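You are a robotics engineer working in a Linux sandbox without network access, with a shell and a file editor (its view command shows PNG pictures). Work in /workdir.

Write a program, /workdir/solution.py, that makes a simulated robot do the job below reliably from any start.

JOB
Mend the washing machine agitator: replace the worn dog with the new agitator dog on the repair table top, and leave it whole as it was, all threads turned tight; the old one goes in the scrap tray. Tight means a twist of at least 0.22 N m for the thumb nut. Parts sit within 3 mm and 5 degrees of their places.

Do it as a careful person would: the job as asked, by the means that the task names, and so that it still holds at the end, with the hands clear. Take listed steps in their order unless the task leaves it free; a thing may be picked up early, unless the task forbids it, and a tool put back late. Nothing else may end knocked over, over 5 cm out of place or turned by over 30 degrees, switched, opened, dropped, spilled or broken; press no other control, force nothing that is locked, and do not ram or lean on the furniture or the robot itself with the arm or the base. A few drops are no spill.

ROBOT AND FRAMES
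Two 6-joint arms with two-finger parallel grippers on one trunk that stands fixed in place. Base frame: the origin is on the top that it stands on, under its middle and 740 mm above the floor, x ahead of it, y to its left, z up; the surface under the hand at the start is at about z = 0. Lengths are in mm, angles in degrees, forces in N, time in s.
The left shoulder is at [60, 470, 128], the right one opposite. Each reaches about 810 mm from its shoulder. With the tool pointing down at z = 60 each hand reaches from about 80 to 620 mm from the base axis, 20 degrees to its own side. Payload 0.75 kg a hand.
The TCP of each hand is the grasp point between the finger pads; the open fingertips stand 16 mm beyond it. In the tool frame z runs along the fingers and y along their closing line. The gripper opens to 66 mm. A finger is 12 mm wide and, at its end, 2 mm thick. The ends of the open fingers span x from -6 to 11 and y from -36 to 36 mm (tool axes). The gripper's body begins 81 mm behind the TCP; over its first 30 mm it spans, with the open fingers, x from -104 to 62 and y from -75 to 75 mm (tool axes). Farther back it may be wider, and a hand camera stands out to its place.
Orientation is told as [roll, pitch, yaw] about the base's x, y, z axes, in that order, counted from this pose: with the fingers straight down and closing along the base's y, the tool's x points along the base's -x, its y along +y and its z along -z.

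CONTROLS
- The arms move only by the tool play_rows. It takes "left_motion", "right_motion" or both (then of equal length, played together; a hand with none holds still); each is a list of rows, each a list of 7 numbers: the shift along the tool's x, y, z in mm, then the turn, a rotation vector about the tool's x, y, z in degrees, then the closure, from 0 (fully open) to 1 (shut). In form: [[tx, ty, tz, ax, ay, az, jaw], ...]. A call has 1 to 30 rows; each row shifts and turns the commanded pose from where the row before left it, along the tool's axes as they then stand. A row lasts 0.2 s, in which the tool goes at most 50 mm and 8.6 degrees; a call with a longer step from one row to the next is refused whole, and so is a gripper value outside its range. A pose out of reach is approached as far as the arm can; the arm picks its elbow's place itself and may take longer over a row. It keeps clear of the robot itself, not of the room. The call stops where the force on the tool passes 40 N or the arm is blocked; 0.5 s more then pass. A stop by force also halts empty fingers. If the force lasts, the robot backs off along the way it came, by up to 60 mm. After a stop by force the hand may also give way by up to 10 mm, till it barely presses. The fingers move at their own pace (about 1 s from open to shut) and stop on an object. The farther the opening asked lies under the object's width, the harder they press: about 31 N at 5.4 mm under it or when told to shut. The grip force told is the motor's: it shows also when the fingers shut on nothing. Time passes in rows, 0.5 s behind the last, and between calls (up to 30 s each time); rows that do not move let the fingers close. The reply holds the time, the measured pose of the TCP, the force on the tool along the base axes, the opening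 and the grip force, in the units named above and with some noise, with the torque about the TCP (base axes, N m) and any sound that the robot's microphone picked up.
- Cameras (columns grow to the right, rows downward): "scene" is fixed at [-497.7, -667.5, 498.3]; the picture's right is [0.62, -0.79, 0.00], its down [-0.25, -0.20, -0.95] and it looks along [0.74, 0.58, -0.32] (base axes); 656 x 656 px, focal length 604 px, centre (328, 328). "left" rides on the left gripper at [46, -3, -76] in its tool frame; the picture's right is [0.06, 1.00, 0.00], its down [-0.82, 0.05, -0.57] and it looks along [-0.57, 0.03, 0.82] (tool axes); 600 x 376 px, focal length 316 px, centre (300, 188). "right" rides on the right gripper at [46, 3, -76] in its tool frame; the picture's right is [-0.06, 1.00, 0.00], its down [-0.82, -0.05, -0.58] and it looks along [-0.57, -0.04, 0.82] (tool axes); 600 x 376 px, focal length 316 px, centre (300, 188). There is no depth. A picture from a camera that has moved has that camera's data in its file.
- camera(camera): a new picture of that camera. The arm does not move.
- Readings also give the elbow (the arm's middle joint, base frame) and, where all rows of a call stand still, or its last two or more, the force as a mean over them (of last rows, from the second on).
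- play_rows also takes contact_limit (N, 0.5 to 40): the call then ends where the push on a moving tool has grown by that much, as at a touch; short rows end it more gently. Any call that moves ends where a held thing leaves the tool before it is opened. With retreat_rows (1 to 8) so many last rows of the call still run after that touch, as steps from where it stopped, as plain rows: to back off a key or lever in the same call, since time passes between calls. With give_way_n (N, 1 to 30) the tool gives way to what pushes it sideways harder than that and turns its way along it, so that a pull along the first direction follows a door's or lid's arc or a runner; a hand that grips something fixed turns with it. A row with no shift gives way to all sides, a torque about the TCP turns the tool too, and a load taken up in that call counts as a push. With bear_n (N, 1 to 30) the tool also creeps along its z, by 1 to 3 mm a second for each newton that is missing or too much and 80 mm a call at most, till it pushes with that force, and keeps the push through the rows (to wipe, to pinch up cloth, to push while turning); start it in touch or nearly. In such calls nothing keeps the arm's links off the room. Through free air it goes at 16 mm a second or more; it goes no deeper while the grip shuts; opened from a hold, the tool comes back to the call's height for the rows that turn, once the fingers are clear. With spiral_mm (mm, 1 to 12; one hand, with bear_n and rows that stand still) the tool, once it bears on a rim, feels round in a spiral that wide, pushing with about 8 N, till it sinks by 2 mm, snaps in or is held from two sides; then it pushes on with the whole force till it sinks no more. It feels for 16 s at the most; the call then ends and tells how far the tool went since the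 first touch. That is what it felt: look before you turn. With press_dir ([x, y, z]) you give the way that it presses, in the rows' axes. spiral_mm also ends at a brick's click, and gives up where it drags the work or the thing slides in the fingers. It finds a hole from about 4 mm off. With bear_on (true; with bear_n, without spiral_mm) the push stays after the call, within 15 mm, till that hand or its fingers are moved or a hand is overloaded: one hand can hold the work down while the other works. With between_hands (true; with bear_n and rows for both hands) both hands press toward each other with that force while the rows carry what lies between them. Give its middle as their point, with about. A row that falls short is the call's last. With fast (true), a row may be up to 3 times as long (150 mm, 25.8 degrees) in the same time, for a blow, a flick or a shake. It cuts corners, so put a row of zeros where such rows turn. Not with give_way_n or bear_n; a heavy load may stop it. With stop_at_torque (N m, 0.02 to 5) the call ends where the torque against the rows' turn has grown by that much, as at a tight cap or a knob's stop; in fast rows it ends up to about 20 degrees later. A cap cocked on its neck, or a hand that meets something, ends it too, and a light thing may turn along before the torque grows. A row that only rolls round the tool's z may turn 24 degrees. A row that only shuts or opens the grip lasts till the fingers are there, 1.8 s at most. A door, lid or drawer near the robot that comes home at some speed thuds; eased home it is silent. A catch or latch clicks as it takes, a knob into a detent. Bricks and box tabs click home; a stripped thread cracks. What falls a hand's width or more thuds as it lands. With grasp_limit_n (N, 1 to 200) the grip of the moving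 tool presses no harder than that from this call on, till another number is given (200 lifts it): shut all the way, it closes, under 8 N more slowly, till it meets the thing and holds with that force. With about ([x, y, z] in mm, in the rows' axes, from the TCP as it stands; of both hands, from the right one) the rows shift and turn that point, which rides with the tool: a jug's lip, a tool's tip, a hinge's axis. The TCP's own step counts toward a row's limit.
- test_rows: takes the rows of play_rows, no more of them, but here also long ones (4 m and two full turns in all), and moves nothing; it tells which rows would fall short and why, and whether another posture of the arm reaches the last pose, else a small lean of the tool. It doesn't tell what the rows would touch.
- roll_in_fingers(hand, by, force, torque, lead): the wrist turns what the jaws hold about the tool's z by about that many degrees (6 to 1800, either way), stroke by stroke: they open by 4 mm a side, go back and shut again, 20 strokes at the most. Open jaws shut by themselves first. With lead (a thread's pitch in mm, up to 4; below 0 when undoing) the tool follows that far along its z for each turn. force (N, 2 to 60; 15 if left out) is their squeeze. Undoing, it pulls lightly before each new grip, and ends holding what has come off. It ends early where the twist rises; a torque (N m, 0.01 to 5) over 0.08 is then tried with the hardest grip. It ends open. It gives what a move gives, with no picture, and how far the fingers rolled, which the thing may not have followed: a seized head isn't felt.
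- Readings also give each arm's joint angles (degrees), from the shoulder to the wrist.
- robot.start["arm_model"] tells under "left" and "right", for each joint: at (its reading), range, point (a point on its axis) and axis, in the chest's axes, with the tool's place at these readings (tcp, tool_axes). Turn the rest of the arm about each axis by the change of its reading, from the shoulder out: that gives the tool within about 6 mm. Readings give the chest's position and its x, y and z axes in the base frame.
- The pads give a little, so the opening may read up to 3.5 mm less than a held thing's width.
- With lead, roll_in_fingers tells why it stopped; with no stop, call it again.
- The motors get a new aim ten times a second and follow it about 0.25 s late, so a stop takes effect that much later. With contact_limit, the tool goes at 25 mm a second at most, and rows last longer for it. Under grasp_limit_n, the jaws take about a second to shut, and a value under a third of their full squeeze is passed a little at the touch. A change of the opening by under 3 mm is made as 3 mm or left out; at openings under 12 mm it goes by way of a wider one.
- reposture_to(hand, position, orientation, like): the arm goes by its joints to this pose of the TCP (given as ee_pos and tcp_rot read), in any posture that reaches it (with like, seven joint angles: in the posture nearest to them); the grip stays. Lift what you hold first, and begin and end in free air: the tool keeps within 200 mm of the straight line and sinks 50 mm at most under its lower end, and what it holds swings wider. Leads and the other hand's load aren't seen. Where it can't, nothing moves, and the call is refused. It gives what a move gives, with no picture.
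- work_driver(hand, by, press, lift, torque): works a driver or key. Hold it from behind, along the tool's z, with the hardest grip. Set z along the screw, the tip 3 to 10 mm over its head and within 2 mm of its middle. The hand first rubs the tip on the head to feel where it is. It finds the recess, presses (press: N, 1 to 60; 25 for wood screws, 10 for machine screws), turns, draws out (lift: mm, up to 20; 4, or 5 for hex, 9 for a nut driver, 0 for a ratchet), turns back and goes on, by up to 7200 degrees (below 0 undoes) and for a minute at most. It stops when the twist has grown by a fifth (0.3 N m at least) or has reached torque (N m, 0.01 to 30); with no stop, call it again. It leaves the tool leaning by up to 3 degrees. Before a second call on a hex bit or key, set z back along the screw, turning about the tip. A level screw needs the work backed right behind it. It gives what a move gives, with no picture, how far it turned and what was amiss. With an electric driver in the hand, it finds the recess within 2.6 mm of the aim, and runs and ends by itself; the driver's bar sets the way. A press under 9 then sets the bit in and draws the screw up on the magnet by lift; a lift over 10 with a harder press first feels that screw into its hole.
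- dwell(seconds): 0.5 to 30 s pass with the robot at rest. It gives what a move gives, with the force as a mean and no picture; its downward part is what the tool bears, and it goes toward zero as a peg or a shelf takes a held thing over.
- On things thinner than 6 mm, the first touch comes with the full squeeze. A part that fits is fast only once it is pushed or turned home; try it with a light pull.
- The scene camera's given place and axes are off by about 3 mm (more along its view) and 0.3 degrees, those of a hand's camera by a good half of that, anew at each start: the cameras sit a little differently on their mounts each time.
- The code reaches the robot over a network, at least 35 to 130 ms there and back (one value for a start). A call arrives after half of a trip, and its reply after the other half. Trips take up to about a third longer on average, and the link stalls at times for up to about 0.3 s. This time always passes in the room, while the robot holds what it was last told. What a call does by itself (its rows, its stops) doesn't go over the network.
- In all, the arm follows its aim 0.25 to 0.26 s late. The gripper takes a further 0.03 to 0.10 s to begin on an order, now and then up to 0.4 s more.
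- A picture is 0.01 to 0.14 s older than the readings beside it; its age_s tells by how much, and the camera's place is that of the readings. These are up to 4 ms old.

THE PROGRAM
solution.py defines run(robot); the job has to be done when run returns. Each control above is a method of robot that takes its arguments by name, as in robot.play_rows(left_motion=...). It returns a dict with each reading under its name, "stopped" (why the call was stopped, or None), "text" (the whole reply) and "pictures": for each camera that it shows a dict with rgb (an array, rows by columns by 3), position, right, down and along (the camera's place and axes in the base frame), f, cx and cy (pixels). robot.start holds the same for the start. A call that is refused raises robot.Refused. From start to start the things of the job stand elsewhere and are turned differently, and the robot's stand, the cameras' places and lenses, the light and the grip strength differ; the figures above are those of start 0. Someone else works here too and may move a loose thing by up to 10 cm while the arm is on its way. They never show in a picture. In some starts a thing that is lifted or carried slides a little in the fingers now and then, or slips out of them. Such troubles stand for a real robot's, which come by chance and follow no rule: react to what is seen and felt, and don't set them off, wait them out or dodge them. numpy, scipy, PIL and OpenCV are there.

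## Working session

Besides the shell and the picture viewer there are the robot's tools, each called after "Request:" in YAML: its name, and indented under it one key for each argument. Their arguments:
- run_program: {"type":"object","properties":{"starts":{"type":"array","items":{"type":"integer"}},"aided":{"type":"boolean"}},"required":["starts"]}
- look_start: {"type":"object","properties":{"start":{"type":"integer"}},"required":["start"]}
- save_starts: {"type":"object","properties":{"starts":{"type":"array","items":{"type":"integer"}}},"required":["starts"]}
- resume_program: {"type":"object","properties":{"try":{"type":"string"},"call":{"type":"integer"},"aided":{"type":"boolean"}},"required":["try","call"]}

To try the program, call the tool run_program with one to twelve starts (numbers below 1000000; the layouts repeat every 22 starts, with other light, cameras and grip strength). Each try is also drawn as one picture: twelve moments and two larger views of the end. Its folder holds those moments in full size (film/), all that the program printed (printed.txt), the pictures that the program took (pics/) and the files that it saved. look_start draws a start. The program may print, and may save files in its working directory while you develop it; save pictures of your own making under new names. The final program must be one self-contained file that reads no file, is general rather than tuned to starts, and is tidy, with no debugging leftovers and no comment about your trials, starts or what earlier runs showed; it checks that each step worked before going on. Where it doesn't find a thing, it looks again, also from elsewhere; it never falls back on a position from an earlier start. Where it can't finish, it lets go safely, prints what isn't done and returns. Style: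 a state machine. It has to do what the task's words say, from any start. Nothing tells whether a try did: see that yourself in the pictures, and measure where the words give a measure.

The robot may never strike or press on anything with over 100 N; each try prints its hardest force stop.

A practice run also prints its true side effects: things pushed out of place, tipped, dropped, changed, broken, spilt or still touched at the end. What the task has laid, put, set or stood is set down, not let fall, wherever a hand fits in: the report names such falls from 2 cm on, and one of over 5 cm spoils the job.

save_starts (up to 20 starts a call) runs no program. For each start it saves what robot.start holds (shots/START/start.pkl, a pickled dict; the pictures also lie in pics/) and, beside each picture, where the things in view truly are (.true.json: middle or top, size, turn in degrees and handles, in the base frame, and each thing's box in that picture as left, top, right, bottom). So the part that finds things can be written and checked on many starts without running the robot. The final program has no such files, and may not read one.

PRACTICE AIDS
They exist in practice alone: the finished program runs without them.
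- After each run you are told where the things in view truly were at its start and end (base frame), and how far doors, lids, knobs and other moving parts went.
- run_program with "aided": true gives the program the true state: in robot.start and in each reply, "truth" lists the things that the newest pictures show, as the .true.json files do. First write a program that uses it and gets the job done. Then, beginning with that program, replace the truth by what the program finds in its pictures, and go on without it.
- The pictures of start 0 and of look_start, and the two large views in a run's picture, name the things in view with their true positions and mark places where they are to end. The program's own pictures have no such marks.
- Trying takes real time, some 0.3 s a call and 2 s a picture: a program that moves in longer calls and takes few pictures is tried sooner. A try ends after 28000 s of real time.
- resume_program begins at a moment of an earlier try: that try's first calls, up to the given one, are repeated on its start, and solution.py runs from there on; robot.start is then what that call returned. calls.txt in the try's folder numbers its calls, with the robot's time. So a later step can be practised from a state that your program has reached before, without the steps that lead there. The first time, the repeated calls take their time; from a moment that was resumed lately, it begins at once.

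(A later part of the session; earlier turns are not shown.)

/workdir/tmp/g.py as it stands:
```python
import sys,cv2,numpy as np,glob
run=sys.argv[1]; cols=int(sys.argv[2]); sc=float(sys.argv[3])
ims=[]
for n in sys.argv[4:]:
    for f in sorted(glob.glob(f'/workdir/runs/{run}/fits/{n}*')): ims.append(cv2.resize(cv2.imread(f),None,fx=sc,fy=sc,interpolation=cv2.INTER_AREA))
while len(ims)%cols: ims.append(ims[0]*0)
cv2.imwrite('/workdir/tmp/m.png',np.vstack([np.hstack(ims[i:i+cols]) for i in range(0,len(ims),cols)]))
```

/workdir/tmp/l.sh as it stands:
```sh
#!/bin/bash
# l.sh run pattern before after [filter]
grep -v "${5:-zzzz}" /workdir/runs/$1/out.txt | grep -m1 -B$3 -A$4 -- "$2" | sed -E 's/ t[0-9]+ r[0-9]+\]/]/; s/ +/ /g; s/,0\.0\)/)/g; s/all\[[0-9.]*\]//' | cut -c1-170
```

```bash
cd /workdir; for s in 0 1 3 4 6 9 10; do echo == $s; grep -A14 "DROP way" runs/052_start$s/out.txt | grep -E "DROP|sight +(sleeve|cup|nut|retainer)|gauge" | sed -E 's/ t[0-9]+ r[0-9]+\]/]/; s/ +/ /g; s/all\[.*//' | cut -c1-150; done
```

```text
== 0
[289] DROP way sleeve (191.0,-259.5,248.6|-0.6,0.4) 7 16
[296] sight sleeve (211.6,-281.9,0.0|-13.7,0.0) 43.0 1.0 -> True (281.4,-278.7,64.8|-161.8,73.5) T(236,-292,-45|96,107) #57 e0.87 c0.82 
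== 1
[79] DROP way cup (469.6,417.8,101.8|131.0,5.3) 22 29
[86] sight cup (498.7,479.2,0.0|149.5,0.0) 33.0 1.0 -> False (498.7,479.2,0.0|149.5,0.0) T(472,418,0|46,0) #28 e0.49 c0.22 
[88] sight cup (465.0,420.0,0.0|149.5,0.0) 33.0 1.0 -> True (469.4,422.2,2.8|149.5,0.0) T(472,418,0|46,0) #29 e0.92 c0.84 
[312] DROP way sleeve (345.5,249.2,195.5|26.3,0.6) 10 15
[319] sight sleeve (403.5,288.6,0.0|43.0,0.0) 43.0 1.0 -> False (403.5,288.6,0.0|43.0,0.0) T(472,266,0|-59,0) #64 e0.42 c0.92 
[321] sight sleeve (467.0,263.5,0.0|43.0,0.0) 43.0 1.0 -> True (470.3,269.9,4.0|43.0,0.0) T(472,266,0|-59,0) #65 e0.71 c0.62 
== 3
[217] DROP way nut (285.6,226.3,211.1|-73.5,1.0) 5 15
[224] sight nut (350.2,290.3,0.0|-86.0,0.0) 20.5 1.0 -> True (380.9,265.8,-0.6|-86.0,0.0) T(386,253,0|133,0) #47 e0.45 c0.73 
[312] DROP way sleeve (384.8,351.5,253.3|60.0,0.1) 10 18
[319] sight sleeve (388.0,350.3,0.0|60.1,0.0) 43.0 1.0 -> True (385.2,350.0,-0.7|60.1,0.0) T(387,339,0|-52,0) #61 e0.67 c0.81 
== 4
[75] DROP way cup (281.5,-100.8,162.4|-36.0,1.2) 11 15
[82] sight cup (348.1,-65.5,0.0|-50.2,0.0) 33.0 1.0 -> False (348.1,-65.5,0.0|-50.2,0.0) T(325,-191,0|-170,0) #26 e0.38 c-0.09 
[87] sight cup (328.5,-189.0,0.0|-50.2,0.0) 33.0 1.0 -> True (329.7,-190.4,-0.8|-50.2,0.0) T(325,-191,0|-170,0) #28 e0.96 c0.82 
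[316] DROP way sleeve (234.6,-234.4,228.7|0.2,0.4) 2 15
[323] sight sleeve (321.0,-201.6,0.0|0.1,0.0) 43.0 1.0 -> True (265.9,-246.0,-0.2|0.1,0.0) T(230,-250,86|-130,26) #63 e0.58 c0.11 
== 6
[265] DROP way retainer (188.1,183.4,196.4|0.5,0.3) 7 12
[272] sight retainer (202.2,232.9,0.0|0.1,0.0) 34.5 1.0 -> True (176.9,223.2,-1.5|0.1,0.0) T(174,220,0|-82,0) #52 e0.87 c0.75 
[329] DROP way sleeve (186.0,171.0,249.6|0.4,0.3) 6 17
[336] sight sleeve (254.6,225.1,0.0|15.1,0.0) 43.0 1.0 -> False (254.6,225.1,0.0|15.1,0.0) T(147,244,-39|52,111) #61 e0.41 c0.14 
[338] sight sleeve (591.0,124.0,0.0|15.1,0.0) 43.0 1.0 -> False (254.6,225.1,0.0|15.1,0.0) T(147,244,-39|52,111) #62 e0.29 c0.99 
[340] sight sleeve (591.0,124.0,0.0|15.1,0.0) 43.0 1.0 -> False (254.6,225.1,0.0|15.1,0.0) T(147,244,-39|52,111) #63 e0.39 c-0.01 
== 9
[76] DROP way cup (361.7,-22.0,145.2|-59.3,0.9) 12 16
[83] sight cup (359.4,-26.8,0.0|-59.6,0.0) 33.0 1.0 -> True (363.1,-24.1,-0.1|-59.6,0.0) T(358,-21,0|-156,0) #26 e0.89 c0.83 
[245] DROP way retainer (260.0,-140.2,239.1|13.1,0.3) 4 15
[252] sight retainer (334.5,-108.4,0.0|33.1,0.0) 34.5 1.0 -> False (334.5,-108.4,0.0|33.1,0.0) T(413,-93,0|-33,180) #51 e0.20 c0.20 
[255] sight retainer (423.8,-90.0,0.0|33.1,0.0) 34.5 1.0 -> False (334.5,-108.4,0.0|33.1,0.0) T(413,-93,0|-33,180) #52 e0.12 c0.97 
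[259] sight retainer (423.8,-101.2,0.0|33.1,0.0) 34.5 1.0 -> False (334.5,-108.4,0.0|33.1,0.0) T(413,-93,0|-33,180) #53 e0.17 c0.98 
== 10
[228] DROP way retainer (303.4,247.0,240.8|15.2,0.8) 8 19
[235] sight retainer (372.1,291.4,0.0|26.4,0.0) 34.5 1.0 -> False (372.1,291.4,0.0|26.4,0.0) T(333,297,0|167,180) #49 e0.11 c0.71 
[237] sight retainer (345.0,292.5,0.0|26.4,0.0) 34.5 1.0 -> False (372.1,291.4,0.0|26.4,0.0) T(333,297,0|167,180) #50 e0.11 c0.93 
[240] sight retainer (333.8,303.8,0.0|26.4,0.0) 34.5 1.0 -> False (372.1,291.4,0.0|26.4,0.0) T(333,297,0|167,180) #51 e0.11 c0.71 
```

```bash
cd /workdir; grep -E "sight +sleeve" runs/052_start6/out.txt | sed -E 's/ t[0-9]+ r[0-9]+\]/]/; s/ +/ /g; s/all\[.*//; s/-> False \([^)]*\)//; s/T\([^)]*\)//' | sed -n 3,22p | cut -c1-110; python3 tmp/g.py 052_start6 3 0.35 061 062 063 064 065 066 067 068 069; tmp/l.sh 052_start2 "DROP tip" 0 42 "settle\|grip"; tmp/l.sh 052_start16 "DROP tip" 0 22 "settle\|grip"
```

```text
[340] sight sleeve (591.0,124.0,0.0|15.1,0.0) 43.0 1.0   #63 e0.39 c-0.01 
[345] sight sleeve (591.0,93.0,0.0|15.1,0.0) 43.0 1.0   #64 e0.37 c0.77 
[349] sight sleeve (591.0,93.0,0.0|15.1,0.0) 43.0 1.0   #65 e0.31 c0.97 
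[353] sight sleeve (591.0,-93.0,0.0|15.1,0.0) 43.0 1.0   #66 e0.43 c0.06 
[357] sight sleeve (591.0,-93.0,0.0|15.1,0.0) 43.0 1.0   #67 e0.35 c0.63 
[359] sight sleeve (591.0,-62.0,0.0|15.1,0.0) 43.0 1.0   #68 e0.32 c0.65 
[361] sight sleeve (591.0,-62.0,0.0|15.1,0.0) 43.0 1.0   #69 e0.38 c0.99 
[365] sight sleeve (591.0,62.0,0.0|15.1,0.0) 43.0 1.0   #70 e0.33 c0.97 
[367] sight sleeve (591.0,62.0,0.0|15.1,0.0) 43.0 1.0   #71 e0.39 c0.57 
[371] sight sleeve (591.0,31.0,0.0|15.1,0.0) 43.0 1.0   #72 e0.43 c0.29 
[377] sight sleeve (591.0,31.0,0.0|15.1,0.0) 43.0 1.0   #73 e0.54 c0.08 
[381] sight sleeve (591.0,-15.5,0.0|15.1,0.0) 43.0 1.0   #74 e0.39 c0.83 
[388] sight sleeve (254.6,225.1,0.0|15.1,0.0) 43.0 1.0   #76 e0.36 c0.53 
[390] sight sleeve (591.0,139.5,0.0|15.1,0.0) 43.0 1.0   #77 e0.30 c0.83 
[393] sight sleeve (591.0,124.0,0.0|15.1,0.0) 43.0 1.0   #78 e0.43 c0.24 
[395] sight sleeve (591.0,108.5,0.0|15.1,0.0) 43.0 1.0   #79 e0.29 c0.79 
[399] sight sleeve (591.0,31.0,0.0|15.1,0.0) 43.0 1.0   #80 e0.38 c0.85 
[403] sight sleeve (591.0,31.0,0.0|15.1,0.0) 43.0 1.0   #81 e0.39 c0.92 
[408] sight sleeve (591.0,62.0,0.0|15.1,0.0) 43.0 1.0   #82 e0.45 c0.22 
[413] sight sleeve (591.0,62.0,0.0|15.1,0.0) 43.0 1.0   #83 e0.25 c0.62 
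[289] DROP tip sleeve
[289] approach sleeve 
[292] fly right (260.0,-470.0,360.0|-0.0) -> miss [ 3.25 -0.65 -0.75] q [ -0. -24. 88. 2. 114. 2.]
[294] fly left (409.1,-195.5,128.4|-30.1,75.0) -> miss [-1.15 -1.74 1.91] q [-73. 65. 28. 73. 42. -79.]
[295] sight sleeve (416.7,-199.8,-0.5|-0.1) 14.0 1.0 -> True (414.2,-197.9,-3.0|-0.1) T(419,-193,0|-91,0) #59 e0.78 c0.27 
[304] lower (406.7,-193.5,90.8|-30.1,75.0) 7.0 -> 4.9 at (406.2,-194.2,95.7|-30.3,75.2) F 2.4
[305] sight sleeve (414.2,-197.9,-3.0|-0.1) 14.0 0.0 -> True (413.9,-197.8,-3.2|-0.1) T(419,-193,0|-91,0) #60 e0.70 c0.36 all[0.69, 0.7]
[309] lift left
[312] pull 25.0 -> True F -4.0 (404.2,-193.2,98.1|-30.2,75.0)
[315] behold sleeve change [-0.42 0.06 -0.01 -0.04 -0.24 0.01] hold [89.09 0.06 32.99] (412.3,-197.9,30.6|-0.0,0.2) T(418,-194,34|-91,0) #61 e0.68 c0.33 
[315] set_down left (377.0,95.2,67.0|60.0,73.0)
[318] fly left (419.7,177.6,81.4|69.6,43.8) -> miss [-0.92 1.89 -1.93] q [-26. 12. 115. -57. 37. -44.]
[319] behold sleeve change [ 0.23 0.12 -0.44 -0.22 0.3 0.03] hold [89.32 0.18 32.55] (376.3,97.0,99.9|59.9,73.1) T(402,141,13|-29,107) #62 e0.70 c0.41 
[322] lower (419.7,177.6,31.3|69.8,43.7) 3.0 -> 30.6 at (421.0,177.1,61.9|68.9,44.1) F 6.9
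[322] !! While trying to take off the sleeve: the sleeve meets something above the table.
[322] recover 
[323] set_down left (415.0,-200.0,0.0|-0.0)
[326] fly left (407.7,-195.8,129.7|-30.2,75.1) -> miss [1.49 1.92 0.47] q [-72. 64. 30. 74. 42. -81.]
[327] behold sleeve change [ 0.34 -0.12 1.42 0.13 -0.65 -0.02] hold [89.66 0.05 33.98] (417.3,-198.9,34.8|-0.2,0.6) T(423,-194,37|-94,1) #63 e0.67 c0.40 
[341] lower (407.5,-195.6,80.5|-30.1,74.4) 3.0 -> 11.7 at (406.9,-197.6,92.2|-30.7,75.9) F 4.4
[341] release left
[345] sight sleeve (416.5,-203.4,-3.0|-0.6) 14.0 1.0 -> True (416.2,-203.1,-3.2|-0.6) T(420,-199,0|-95,0) #64 e0.99 c0.23 
[347] locate agitator
[349] fly left (260.0,470.0,360.0|-0.0) -> miss [ 0.22 -1.04 0.48] q [ -0. -24. 88. 2. 116. -1.]
[350] fly right (165.0,-271.5,413.8|-80.0,15.0) -> miss [0.17 0.25 0.48] q [ 52. -22. 75. 15. 114. 140.]
[351] sight agitator (170.8,-260.6,1.1|0.0) 67.0 1.0 -> True (171.3,-262.3,0.9|-1.8) T(174,-258,0|-91,0) #65 e0.66 c0.48 
[351] stand_up agitator
[351] locate sleeve
[352] fly right (399.0,-221.4,210.7|40.0) -> miss [ 0.77 -2.09 1.86] q [36. 12. 78. 2. 89. -2.]
[353] sight sleeve (416.2,-203.1,-3.2|-0.6) 43.0 1.0 -> True (418.2,-205.5,-0.8|-0.6) T(420,-199,0|-95,0) #66 e0.68 c1.00 all[0.68, 0.38, 0.36, 0.3, 0.33, 0.4, 0.32, 0.25
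[353] stand_up sleeve
[353] STATE SLEEVE_OFF cpu 59 mem 313
[353] take_off sleeve
[353] STATE DOG_OUT cpu 60 mem 313
[353] end cpu 60 mem 313
[300] DROP tip sleeve
[300] approach sleeve 
[303] fly left (410.2,316.7,128.9|59.9,75.0) -> miss [1.08 1.11 0.47] q [ -53. 24. 107. 65. 92. -134.]
[304] sight sleeve (414.5,324.2,0.1|59.9) 14.0 1.0 -> True (415.0,324.8,0.7|59.9) T(417,317,0|-9,0) #60 e0.85 c0.26 
[310] lower (410.6,317.2,94.5|59.9,75.0) 7.0 -> 2.1 at (411.5,317.0,96.6|59.6,74.9) F 1.3
[311] sight sleeve (415.0,324.8,0.7|59.9) 14.0 0.0 -> True (415.1,325.2,0.4|59.9) T(417,317,0|-9,0) #61 e0.68 c0.21 all[0.68, 0.66]
[317] lift left
[320] pull 25.0 -> True F -4.4 (411.0,317.1,102.9|59.2,74.3)
[323] behold sleeve change [-0.17 -0.2 0.21 0.71 -0.52 -0.1 ] hold [89.5 -0.2 33.87] (415.5,323.8,33.4|57.9,0.6) T(417,315,32|-10,1) #62 e0.69 c0.25 
[323] set_down left (422.0,354.8,67.0|-60.0,73.0)
[324] >> stopped in row 4 (left hand): the held thing left the tool; the commanded pose is now the measured one
[324] !! While trying to take off the sleeve: the sleeve has left the fingers.
[324] recover 
[327] locate sleeve
[328] fly left (390.9,327.6,211.8|-20.0) -> miss [-0.79 0.4 -2.06] q [-24. 0. 93. -0. 85. -4.]
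[329] sight sleeve (412.6,316.4,0.0|57.4) 43.0 1.0 -> True (390.1,330.4,0.0|57.4) T(393,323,0|-17,0) #63 e0.76 c0.63 
[329] stand_up sleeve
[329] STATE SLEEVE_OFF cpu 61 mem 443
[329] take_off sleeve
[329] STATE DOG_OUT cpu 63 mem 476
[329] end cpu 63 mem 476
```

View /workdir/tmp/m.png

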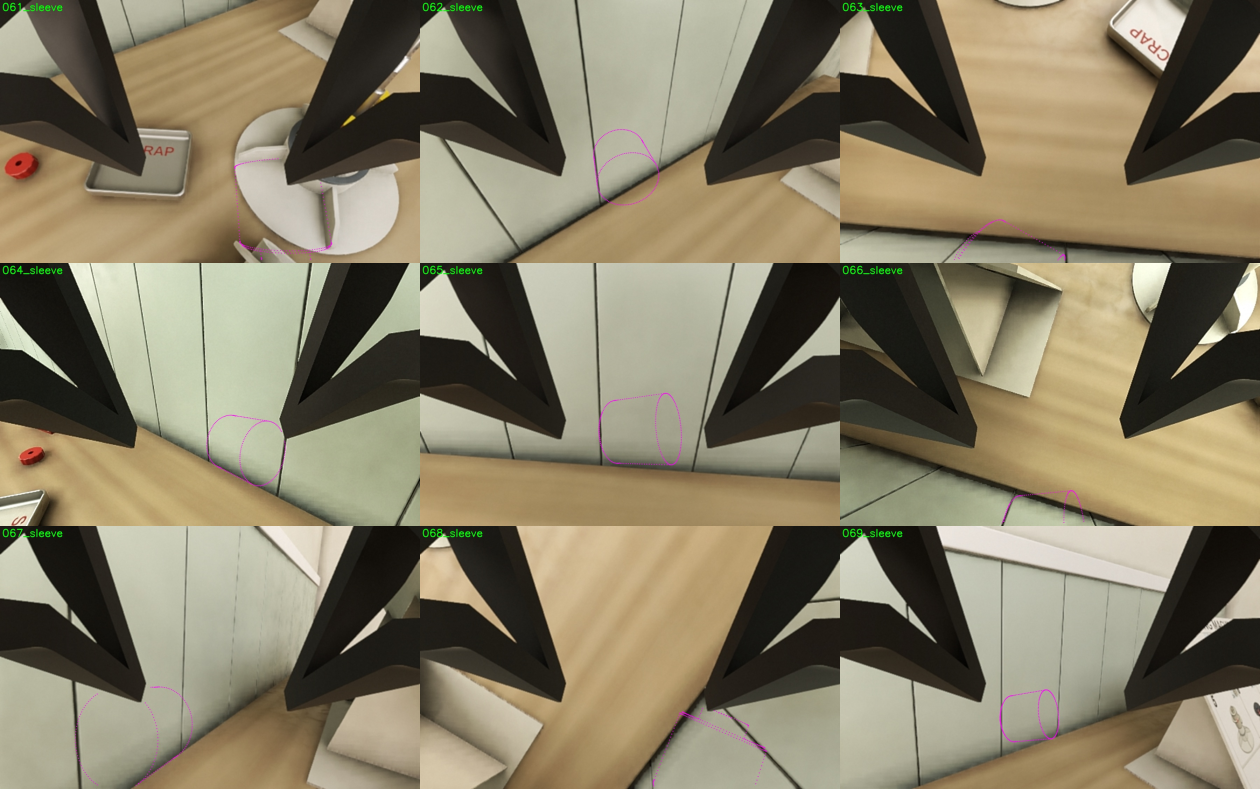

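```bash
cd /workdir; ls; wc -l src/*; ls runs | tail -5; cat tools/mk.sh
```

```text
__pycache__
pics
runs
shots
solution.py
src
start0
tmp
tools
  130 src/a_geometry.py
   43 src/b_kinematics.py
  143 src/c_shapes.py
  192 src/d_vision.py
  208 src/e_arm.py
   57 src/f_calibration.py
  423 src/g_room.py
  167 src/h_scout.py
  235 src/i_fitter.py
  222 src/j_job.py
 1820 total
052_start5
052_start6
052_start7
052_start8
052_start9
#!/bin/bash
# usage: mk.sh [extra files]
cd /workdir; python3 - "$@" <<'PY'
import glob,sys
parts=[open(f).read().strip('\n') for f in sorted(glob.glob('src/[a-z]_*.py'))+sys.argv[1:]]
open('solution.py','w').write('\n\n\n'.join(parts)+'\n')
PY
python3 -m py_compile solution.py && wc -l solution.py
```

```bash
cd /workdir; cat src/j_job.py
```

```text
# ---------------------------------------------------------------- the job

class State(enum.Enum):
    CALIBRATE = 'find the agitator'
    SURVEY = 'find the other things on the table'
    CUP_OFF = 'take off the cup'
    SLIDE_OUT = 'slide the agitator to where a hand can work on it'
    NUT_OFF = 'unscrew the nut'
    RETAINER_OFF = 'take off the retainer'
    SLEEVE_OFF = 'take off the sleeve'
    DOG_OUT = 'put the worn dog in the scrap tray'
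    DOG_IN = 'set in the new dog'
    SLEEVE_ON = 'put on the sleeve'
    RETAINER_ON = 'put on the retainer'
    NUT_ON = 'screw the nut tight'
    CUP_ON = 'press on the cup'
    SLIDE_BACK = 'slide the agitator back'
    DONE = 'take the hands clear'


class Job(Fitter):
    """The state machine. After a mishap the things are found again, and the same state is entered afresh."""

    def __init__(self, robot):
        super().__init__(robot)
        self.state, self.views, self.doubtful = State.CALIBRATE, [], []
        self.worker = self.home = self.workplace = None
        room = self.room
        self.machine = {  # state: what it does, and the next state
            State.CALIBRATE: (self.calibrate, State.SURVEY),
            State.SURVEY: (self.survey, State.CUP_OFF),
            State.CUP_OFF: (lambda: self.take_off(room.cup), State.SLIDE_OUT),
            State.SLIDE_OUT: (self.slide_out, State.NUT_OFF),
            State.NUT_OFF: (self.unscrew, State.RETAINER_OFF),
            State.RETAINER_OFF: (lambda: self.take_off(room.retainer), State.SLEEVE_OFF),
            State.SLEEVE_OFF: (lambda: self.take_off(room.sleeve), State.DOG_OUT),
            State.DOG_OUT: (self.scrap_dog, State.DOG_IN),
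            State.DOG_IN: (lambda: self.put_on(room.new_dog), State.SLEEVE_ON),
            State.SLEEVE_ON: (lambda: self.put_on(room.sleeve), State.RETAINER_ON),
            State.RETAINER_ON: (lambda: self.put_on(room.retainer), State.NUT_ON),
            State.NUT_ON: (self.screw_on, State.CUP_ON),
            State.CUP_ON: (self.press_on, State.SLIDE_BACK),
            State.SLIDE_BACK: (lambda: self.slide(room.cup, self.home), State.DONE)}

    def run(self):
        mishaps = collections.Counter()
        while self.state is not State.DONE and mishaps[self.state] < 6:
            action, following = self.machine[self.state]
            try:
                if self.doubtful:
                    self.recover()
                action()
                self.state = following
            except (Failure, self.arms[0].robot.Refused) as trouble:
                print(f'While trying to {self.state.value}: {trouble}.')
                mishaps[self.state] += 1
                missed = trouble.thing if isinstance(trouble, Lost) else self.agitator
                for thing in (*(arm.load for arm in self.arms), missed):
                    if self.worker and thing and thing not in self.doubtful:
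                        self.doubtful.append(thing)
        self.withdraw()
        undone = [state.value for state in list(State)[list(State).index(self.state):-1]]
        print('Not done: ' + '; '.join(undone) + '.' if undone else 'The agitator is mended.')

    def withdraw(self):
        for step, arm in itertools.product((self.free, self.rest), self.arms):
            with contextlib.suppress(Failure, arm.robot.Refused):
                step(arm)

    def recover(self):
        """Frees the hands, and finds again each thing whose place is in doubt."""
        for arm in self.arms:
            self.free(arm)
        while self.doubtful:
            thing = self.doubtful[-1]
            near = isinstance(thing, Part) and apart(self.room.place_of(thing), self.agitator.pose) < 45
            if not (near and self.mounted(thing)):
                self.locate(thing)
                if thing is not self.room.worn_dog:
                    self.stand_up(thing)
            self.doubtful.pop()

    def calibrate(self):
        views = [view for arm in self.arms for view in self.sweep(arm)]
        self.guess(self.agitator, CUP.at(self.room.cup.seat), views)
        self.calibration.stands.append(self.agitator.pose)
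        self.learn(views)
        for view in views:
            view.place()
        self.room.note_table(views)
        self.guess(self.room.leaflet, LEAFLET, views)
        for arm in self.arms[::-1]:
            views += self.circle_agitator(arm, 4, 320)
        for view in views:
            view.place()
        self.views, self.home = views, self.agitator.pose

    def survey(self):
        room = self.room
        for thing in (room.leaflet, room.tray, room.new_dog):
            self.views += self.locate(thing, self.views)
        room.note_clutter(self.views)
        self.worker, self.workplace = room.workplace(self.arms)
        self.views.clear()

    def take_off(self, part):
        """A part that has fallen on the way is also brought to its berth, or as near as a hand can."""
        def plan():
            return self.room.plan(self.arms, part, *self.room.parking(part, part.berth, 400))

        def astray():
            with contextlib.suppress(Blocked):
                return apart(plan().goal, part.pose) > 60

        if part in self.agitator.parts or self.room.in_lane(part, part.pose) or astray():
            self.put_aside(self.take(part, plan))

    def slide_out(self):
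        """The hand that is to work there is calibrated once more, in the postures of that work."""
        arm, nut, home = self.worker, self.room.nut, self.calibration.stands[0]
        self.slide(nut, self.workplace)
        self.calibration.stands.append(upright(*self.agitator.pose[:2, 3]))
        arm.grip(WIDEST)
        self.circle_agitator(arm, 2, 260)
        for roll in (-140, -50, 50, 140):
            self.travel(arm, shift(z=90) @ self.agitator.pose @ nut.seat @ inv(self.nut_hold(arm, roll).hold))
            self.learn([arm.look()])
        self.home = shift(*offset(self.calibration.stands[0], home)[:2]) @ self.home

    def unscrew(self):
        """Near the thread's end, a light pull after each stroke tells whether the nut has come off."""
        arm, nut = self.worker, self.room.nut
        if nut not in self.agitator.parts:
            self.take_off(nut)
            return
        self.approach(nut, lambda: self.nut_hold(arm, 150))
        for stroke in range(14):
            self.turn_nut(arm, -150 - arm.joints[5], 0 if stroke else 4)
            if (nut.seat[2, 3] > NUT_LOOSE - 0.3 or stroke > 7) and self.lift(arm):
                self.put_aside(arm)
                return
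            self.regrip_nut(arm, 150)
        raise Failure('the nut does not come off')

    def face_pocket(self):
        """Turns the model of the carrier till its first pocket is the one that holds no new dog. The round parts are
        to come back as they stood."""
        arm, room, agitator = self.worker, self.room, self.agitator
        self.travel(arm, agitator.pose @ shift(z=NUT_DOWN + 60) @ inv(self.nut_hold(arm, 0).hold) @ shift(15))
        arm.grip(WIDEST)
        view = self.inspect(arm, agitator)
        yellow = [view.colour(NEW_DOG, pose[None], pose)[0] for pose in agitator.pose @ POCKETS]
        agitator.pose = agitator.pose @ turn(2, 90 * np.argmin(yellow))
        if min(yellow) > 0 or not self.sight(view, agitator, agitator.pose, 6, turned=False):
            raise Lost(agitator, 'does not show which dog is to be changed')
        for part in (room.sleeve, room.retainer, room.cup):
            part.seat = upright(0, 0, part.seat[2, 3], -yaw_of(agitator.pose))

    def scrap_dog(self):
        room, dog = self.room, self.room.worn_dog
        if dog in self.agitator.parts:
            self.face_pocket()
        while room.support(dog) is not room.tray:
            arm = self.fetch(dog, room.scrap, room.tray)
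            above = shift(z=[55, 25, 0]) @ room.hover(room.plan([arm], dog, *room.scrap(), room.tray).goal, arm.hold)
            self.travel(arm, above[np.argmax(arm.leeway(arm.solve(above)) > 0)])
            self.inspect(arm, room.tray)
            self.set_down(arm, room.plan([arm], dog, *room.scrap(), room.tray).goal)

    def bring(self, part):
        """Measures the agitator while the hand is empty, then fetches the part."""
        arm = self.worker
        tool = self.agitator.pose @ part.seat @ inv(self.room.seating(arm, part).hold)
        self.travel(arm, shift(z=245 - tool[2, 3]) @ tool)
        self.inspect(arm, self.agitator)
        return self.fetch(part, lambda: ((self.agitator.pose @ part.seat)[None], 0), self.agitator)

    def check_seat(self, arm, part, within):
        height = self.gauge(self.inspect(arm, self.agitator), part)
        if height is None or height > within:
            raise Lost(part, 'is not on its seat')

    def put_on(self, part):
        if part not in self.agitator.parts:
            if isinstance(part, Dog):
                self.face_pocket()
            arm = self.bring(part)
            self.insert(arm, part, 2.7)
            self.release(arm)
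            self.check_seat(arm, part, 3)

    def screw_on(self):
        """When the nut is down the twist rises; the hand then bears on it, so that the base stays, and turns on."""
        arm, nut = self.worker, self.room.nut
        if nut in self.agitator.parts:
            self.approach(nut, lambda: self.nut_hold(arm, 0))
        else:
            nut.seat = shift(z=NUT_LOOSE)
            nut.seat = shift(z=NUT_LOOSE + self.insert(self.bring(nut), nut, 9))
        for _ in range(16):
            stopped = self.turn_nut(arm, 112 - arm.joints[5], 1.2, step=12, stop_at_torque=0.15)
            if stopped and nut.seat[2, 3] < NUT_DOWN + 2 and self.tighten_nut(arm):
                nut.seat = shift(z=NUT_DOWN)
                self.release(arm)
                return
            self.regrip_nut(arm, -160)
        raise Failure('the nut does not get tight')

    def press_on(self):
        cup = self.room.cup
        if cup in self.agitator.parts:
            arm = self.approach(cup, lambda: self.room.seating(self.worker, cup))
        else:
            arm = self.bring(cup)
            self.insert(arm, cup, 9)
        self.press_cup(arm)
        self.release(arm)
        self.check_seat(arm, cup, 3 if arm.sound == 'snap' else 0.8)


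def run(robot):
    Job(robot).run()
```

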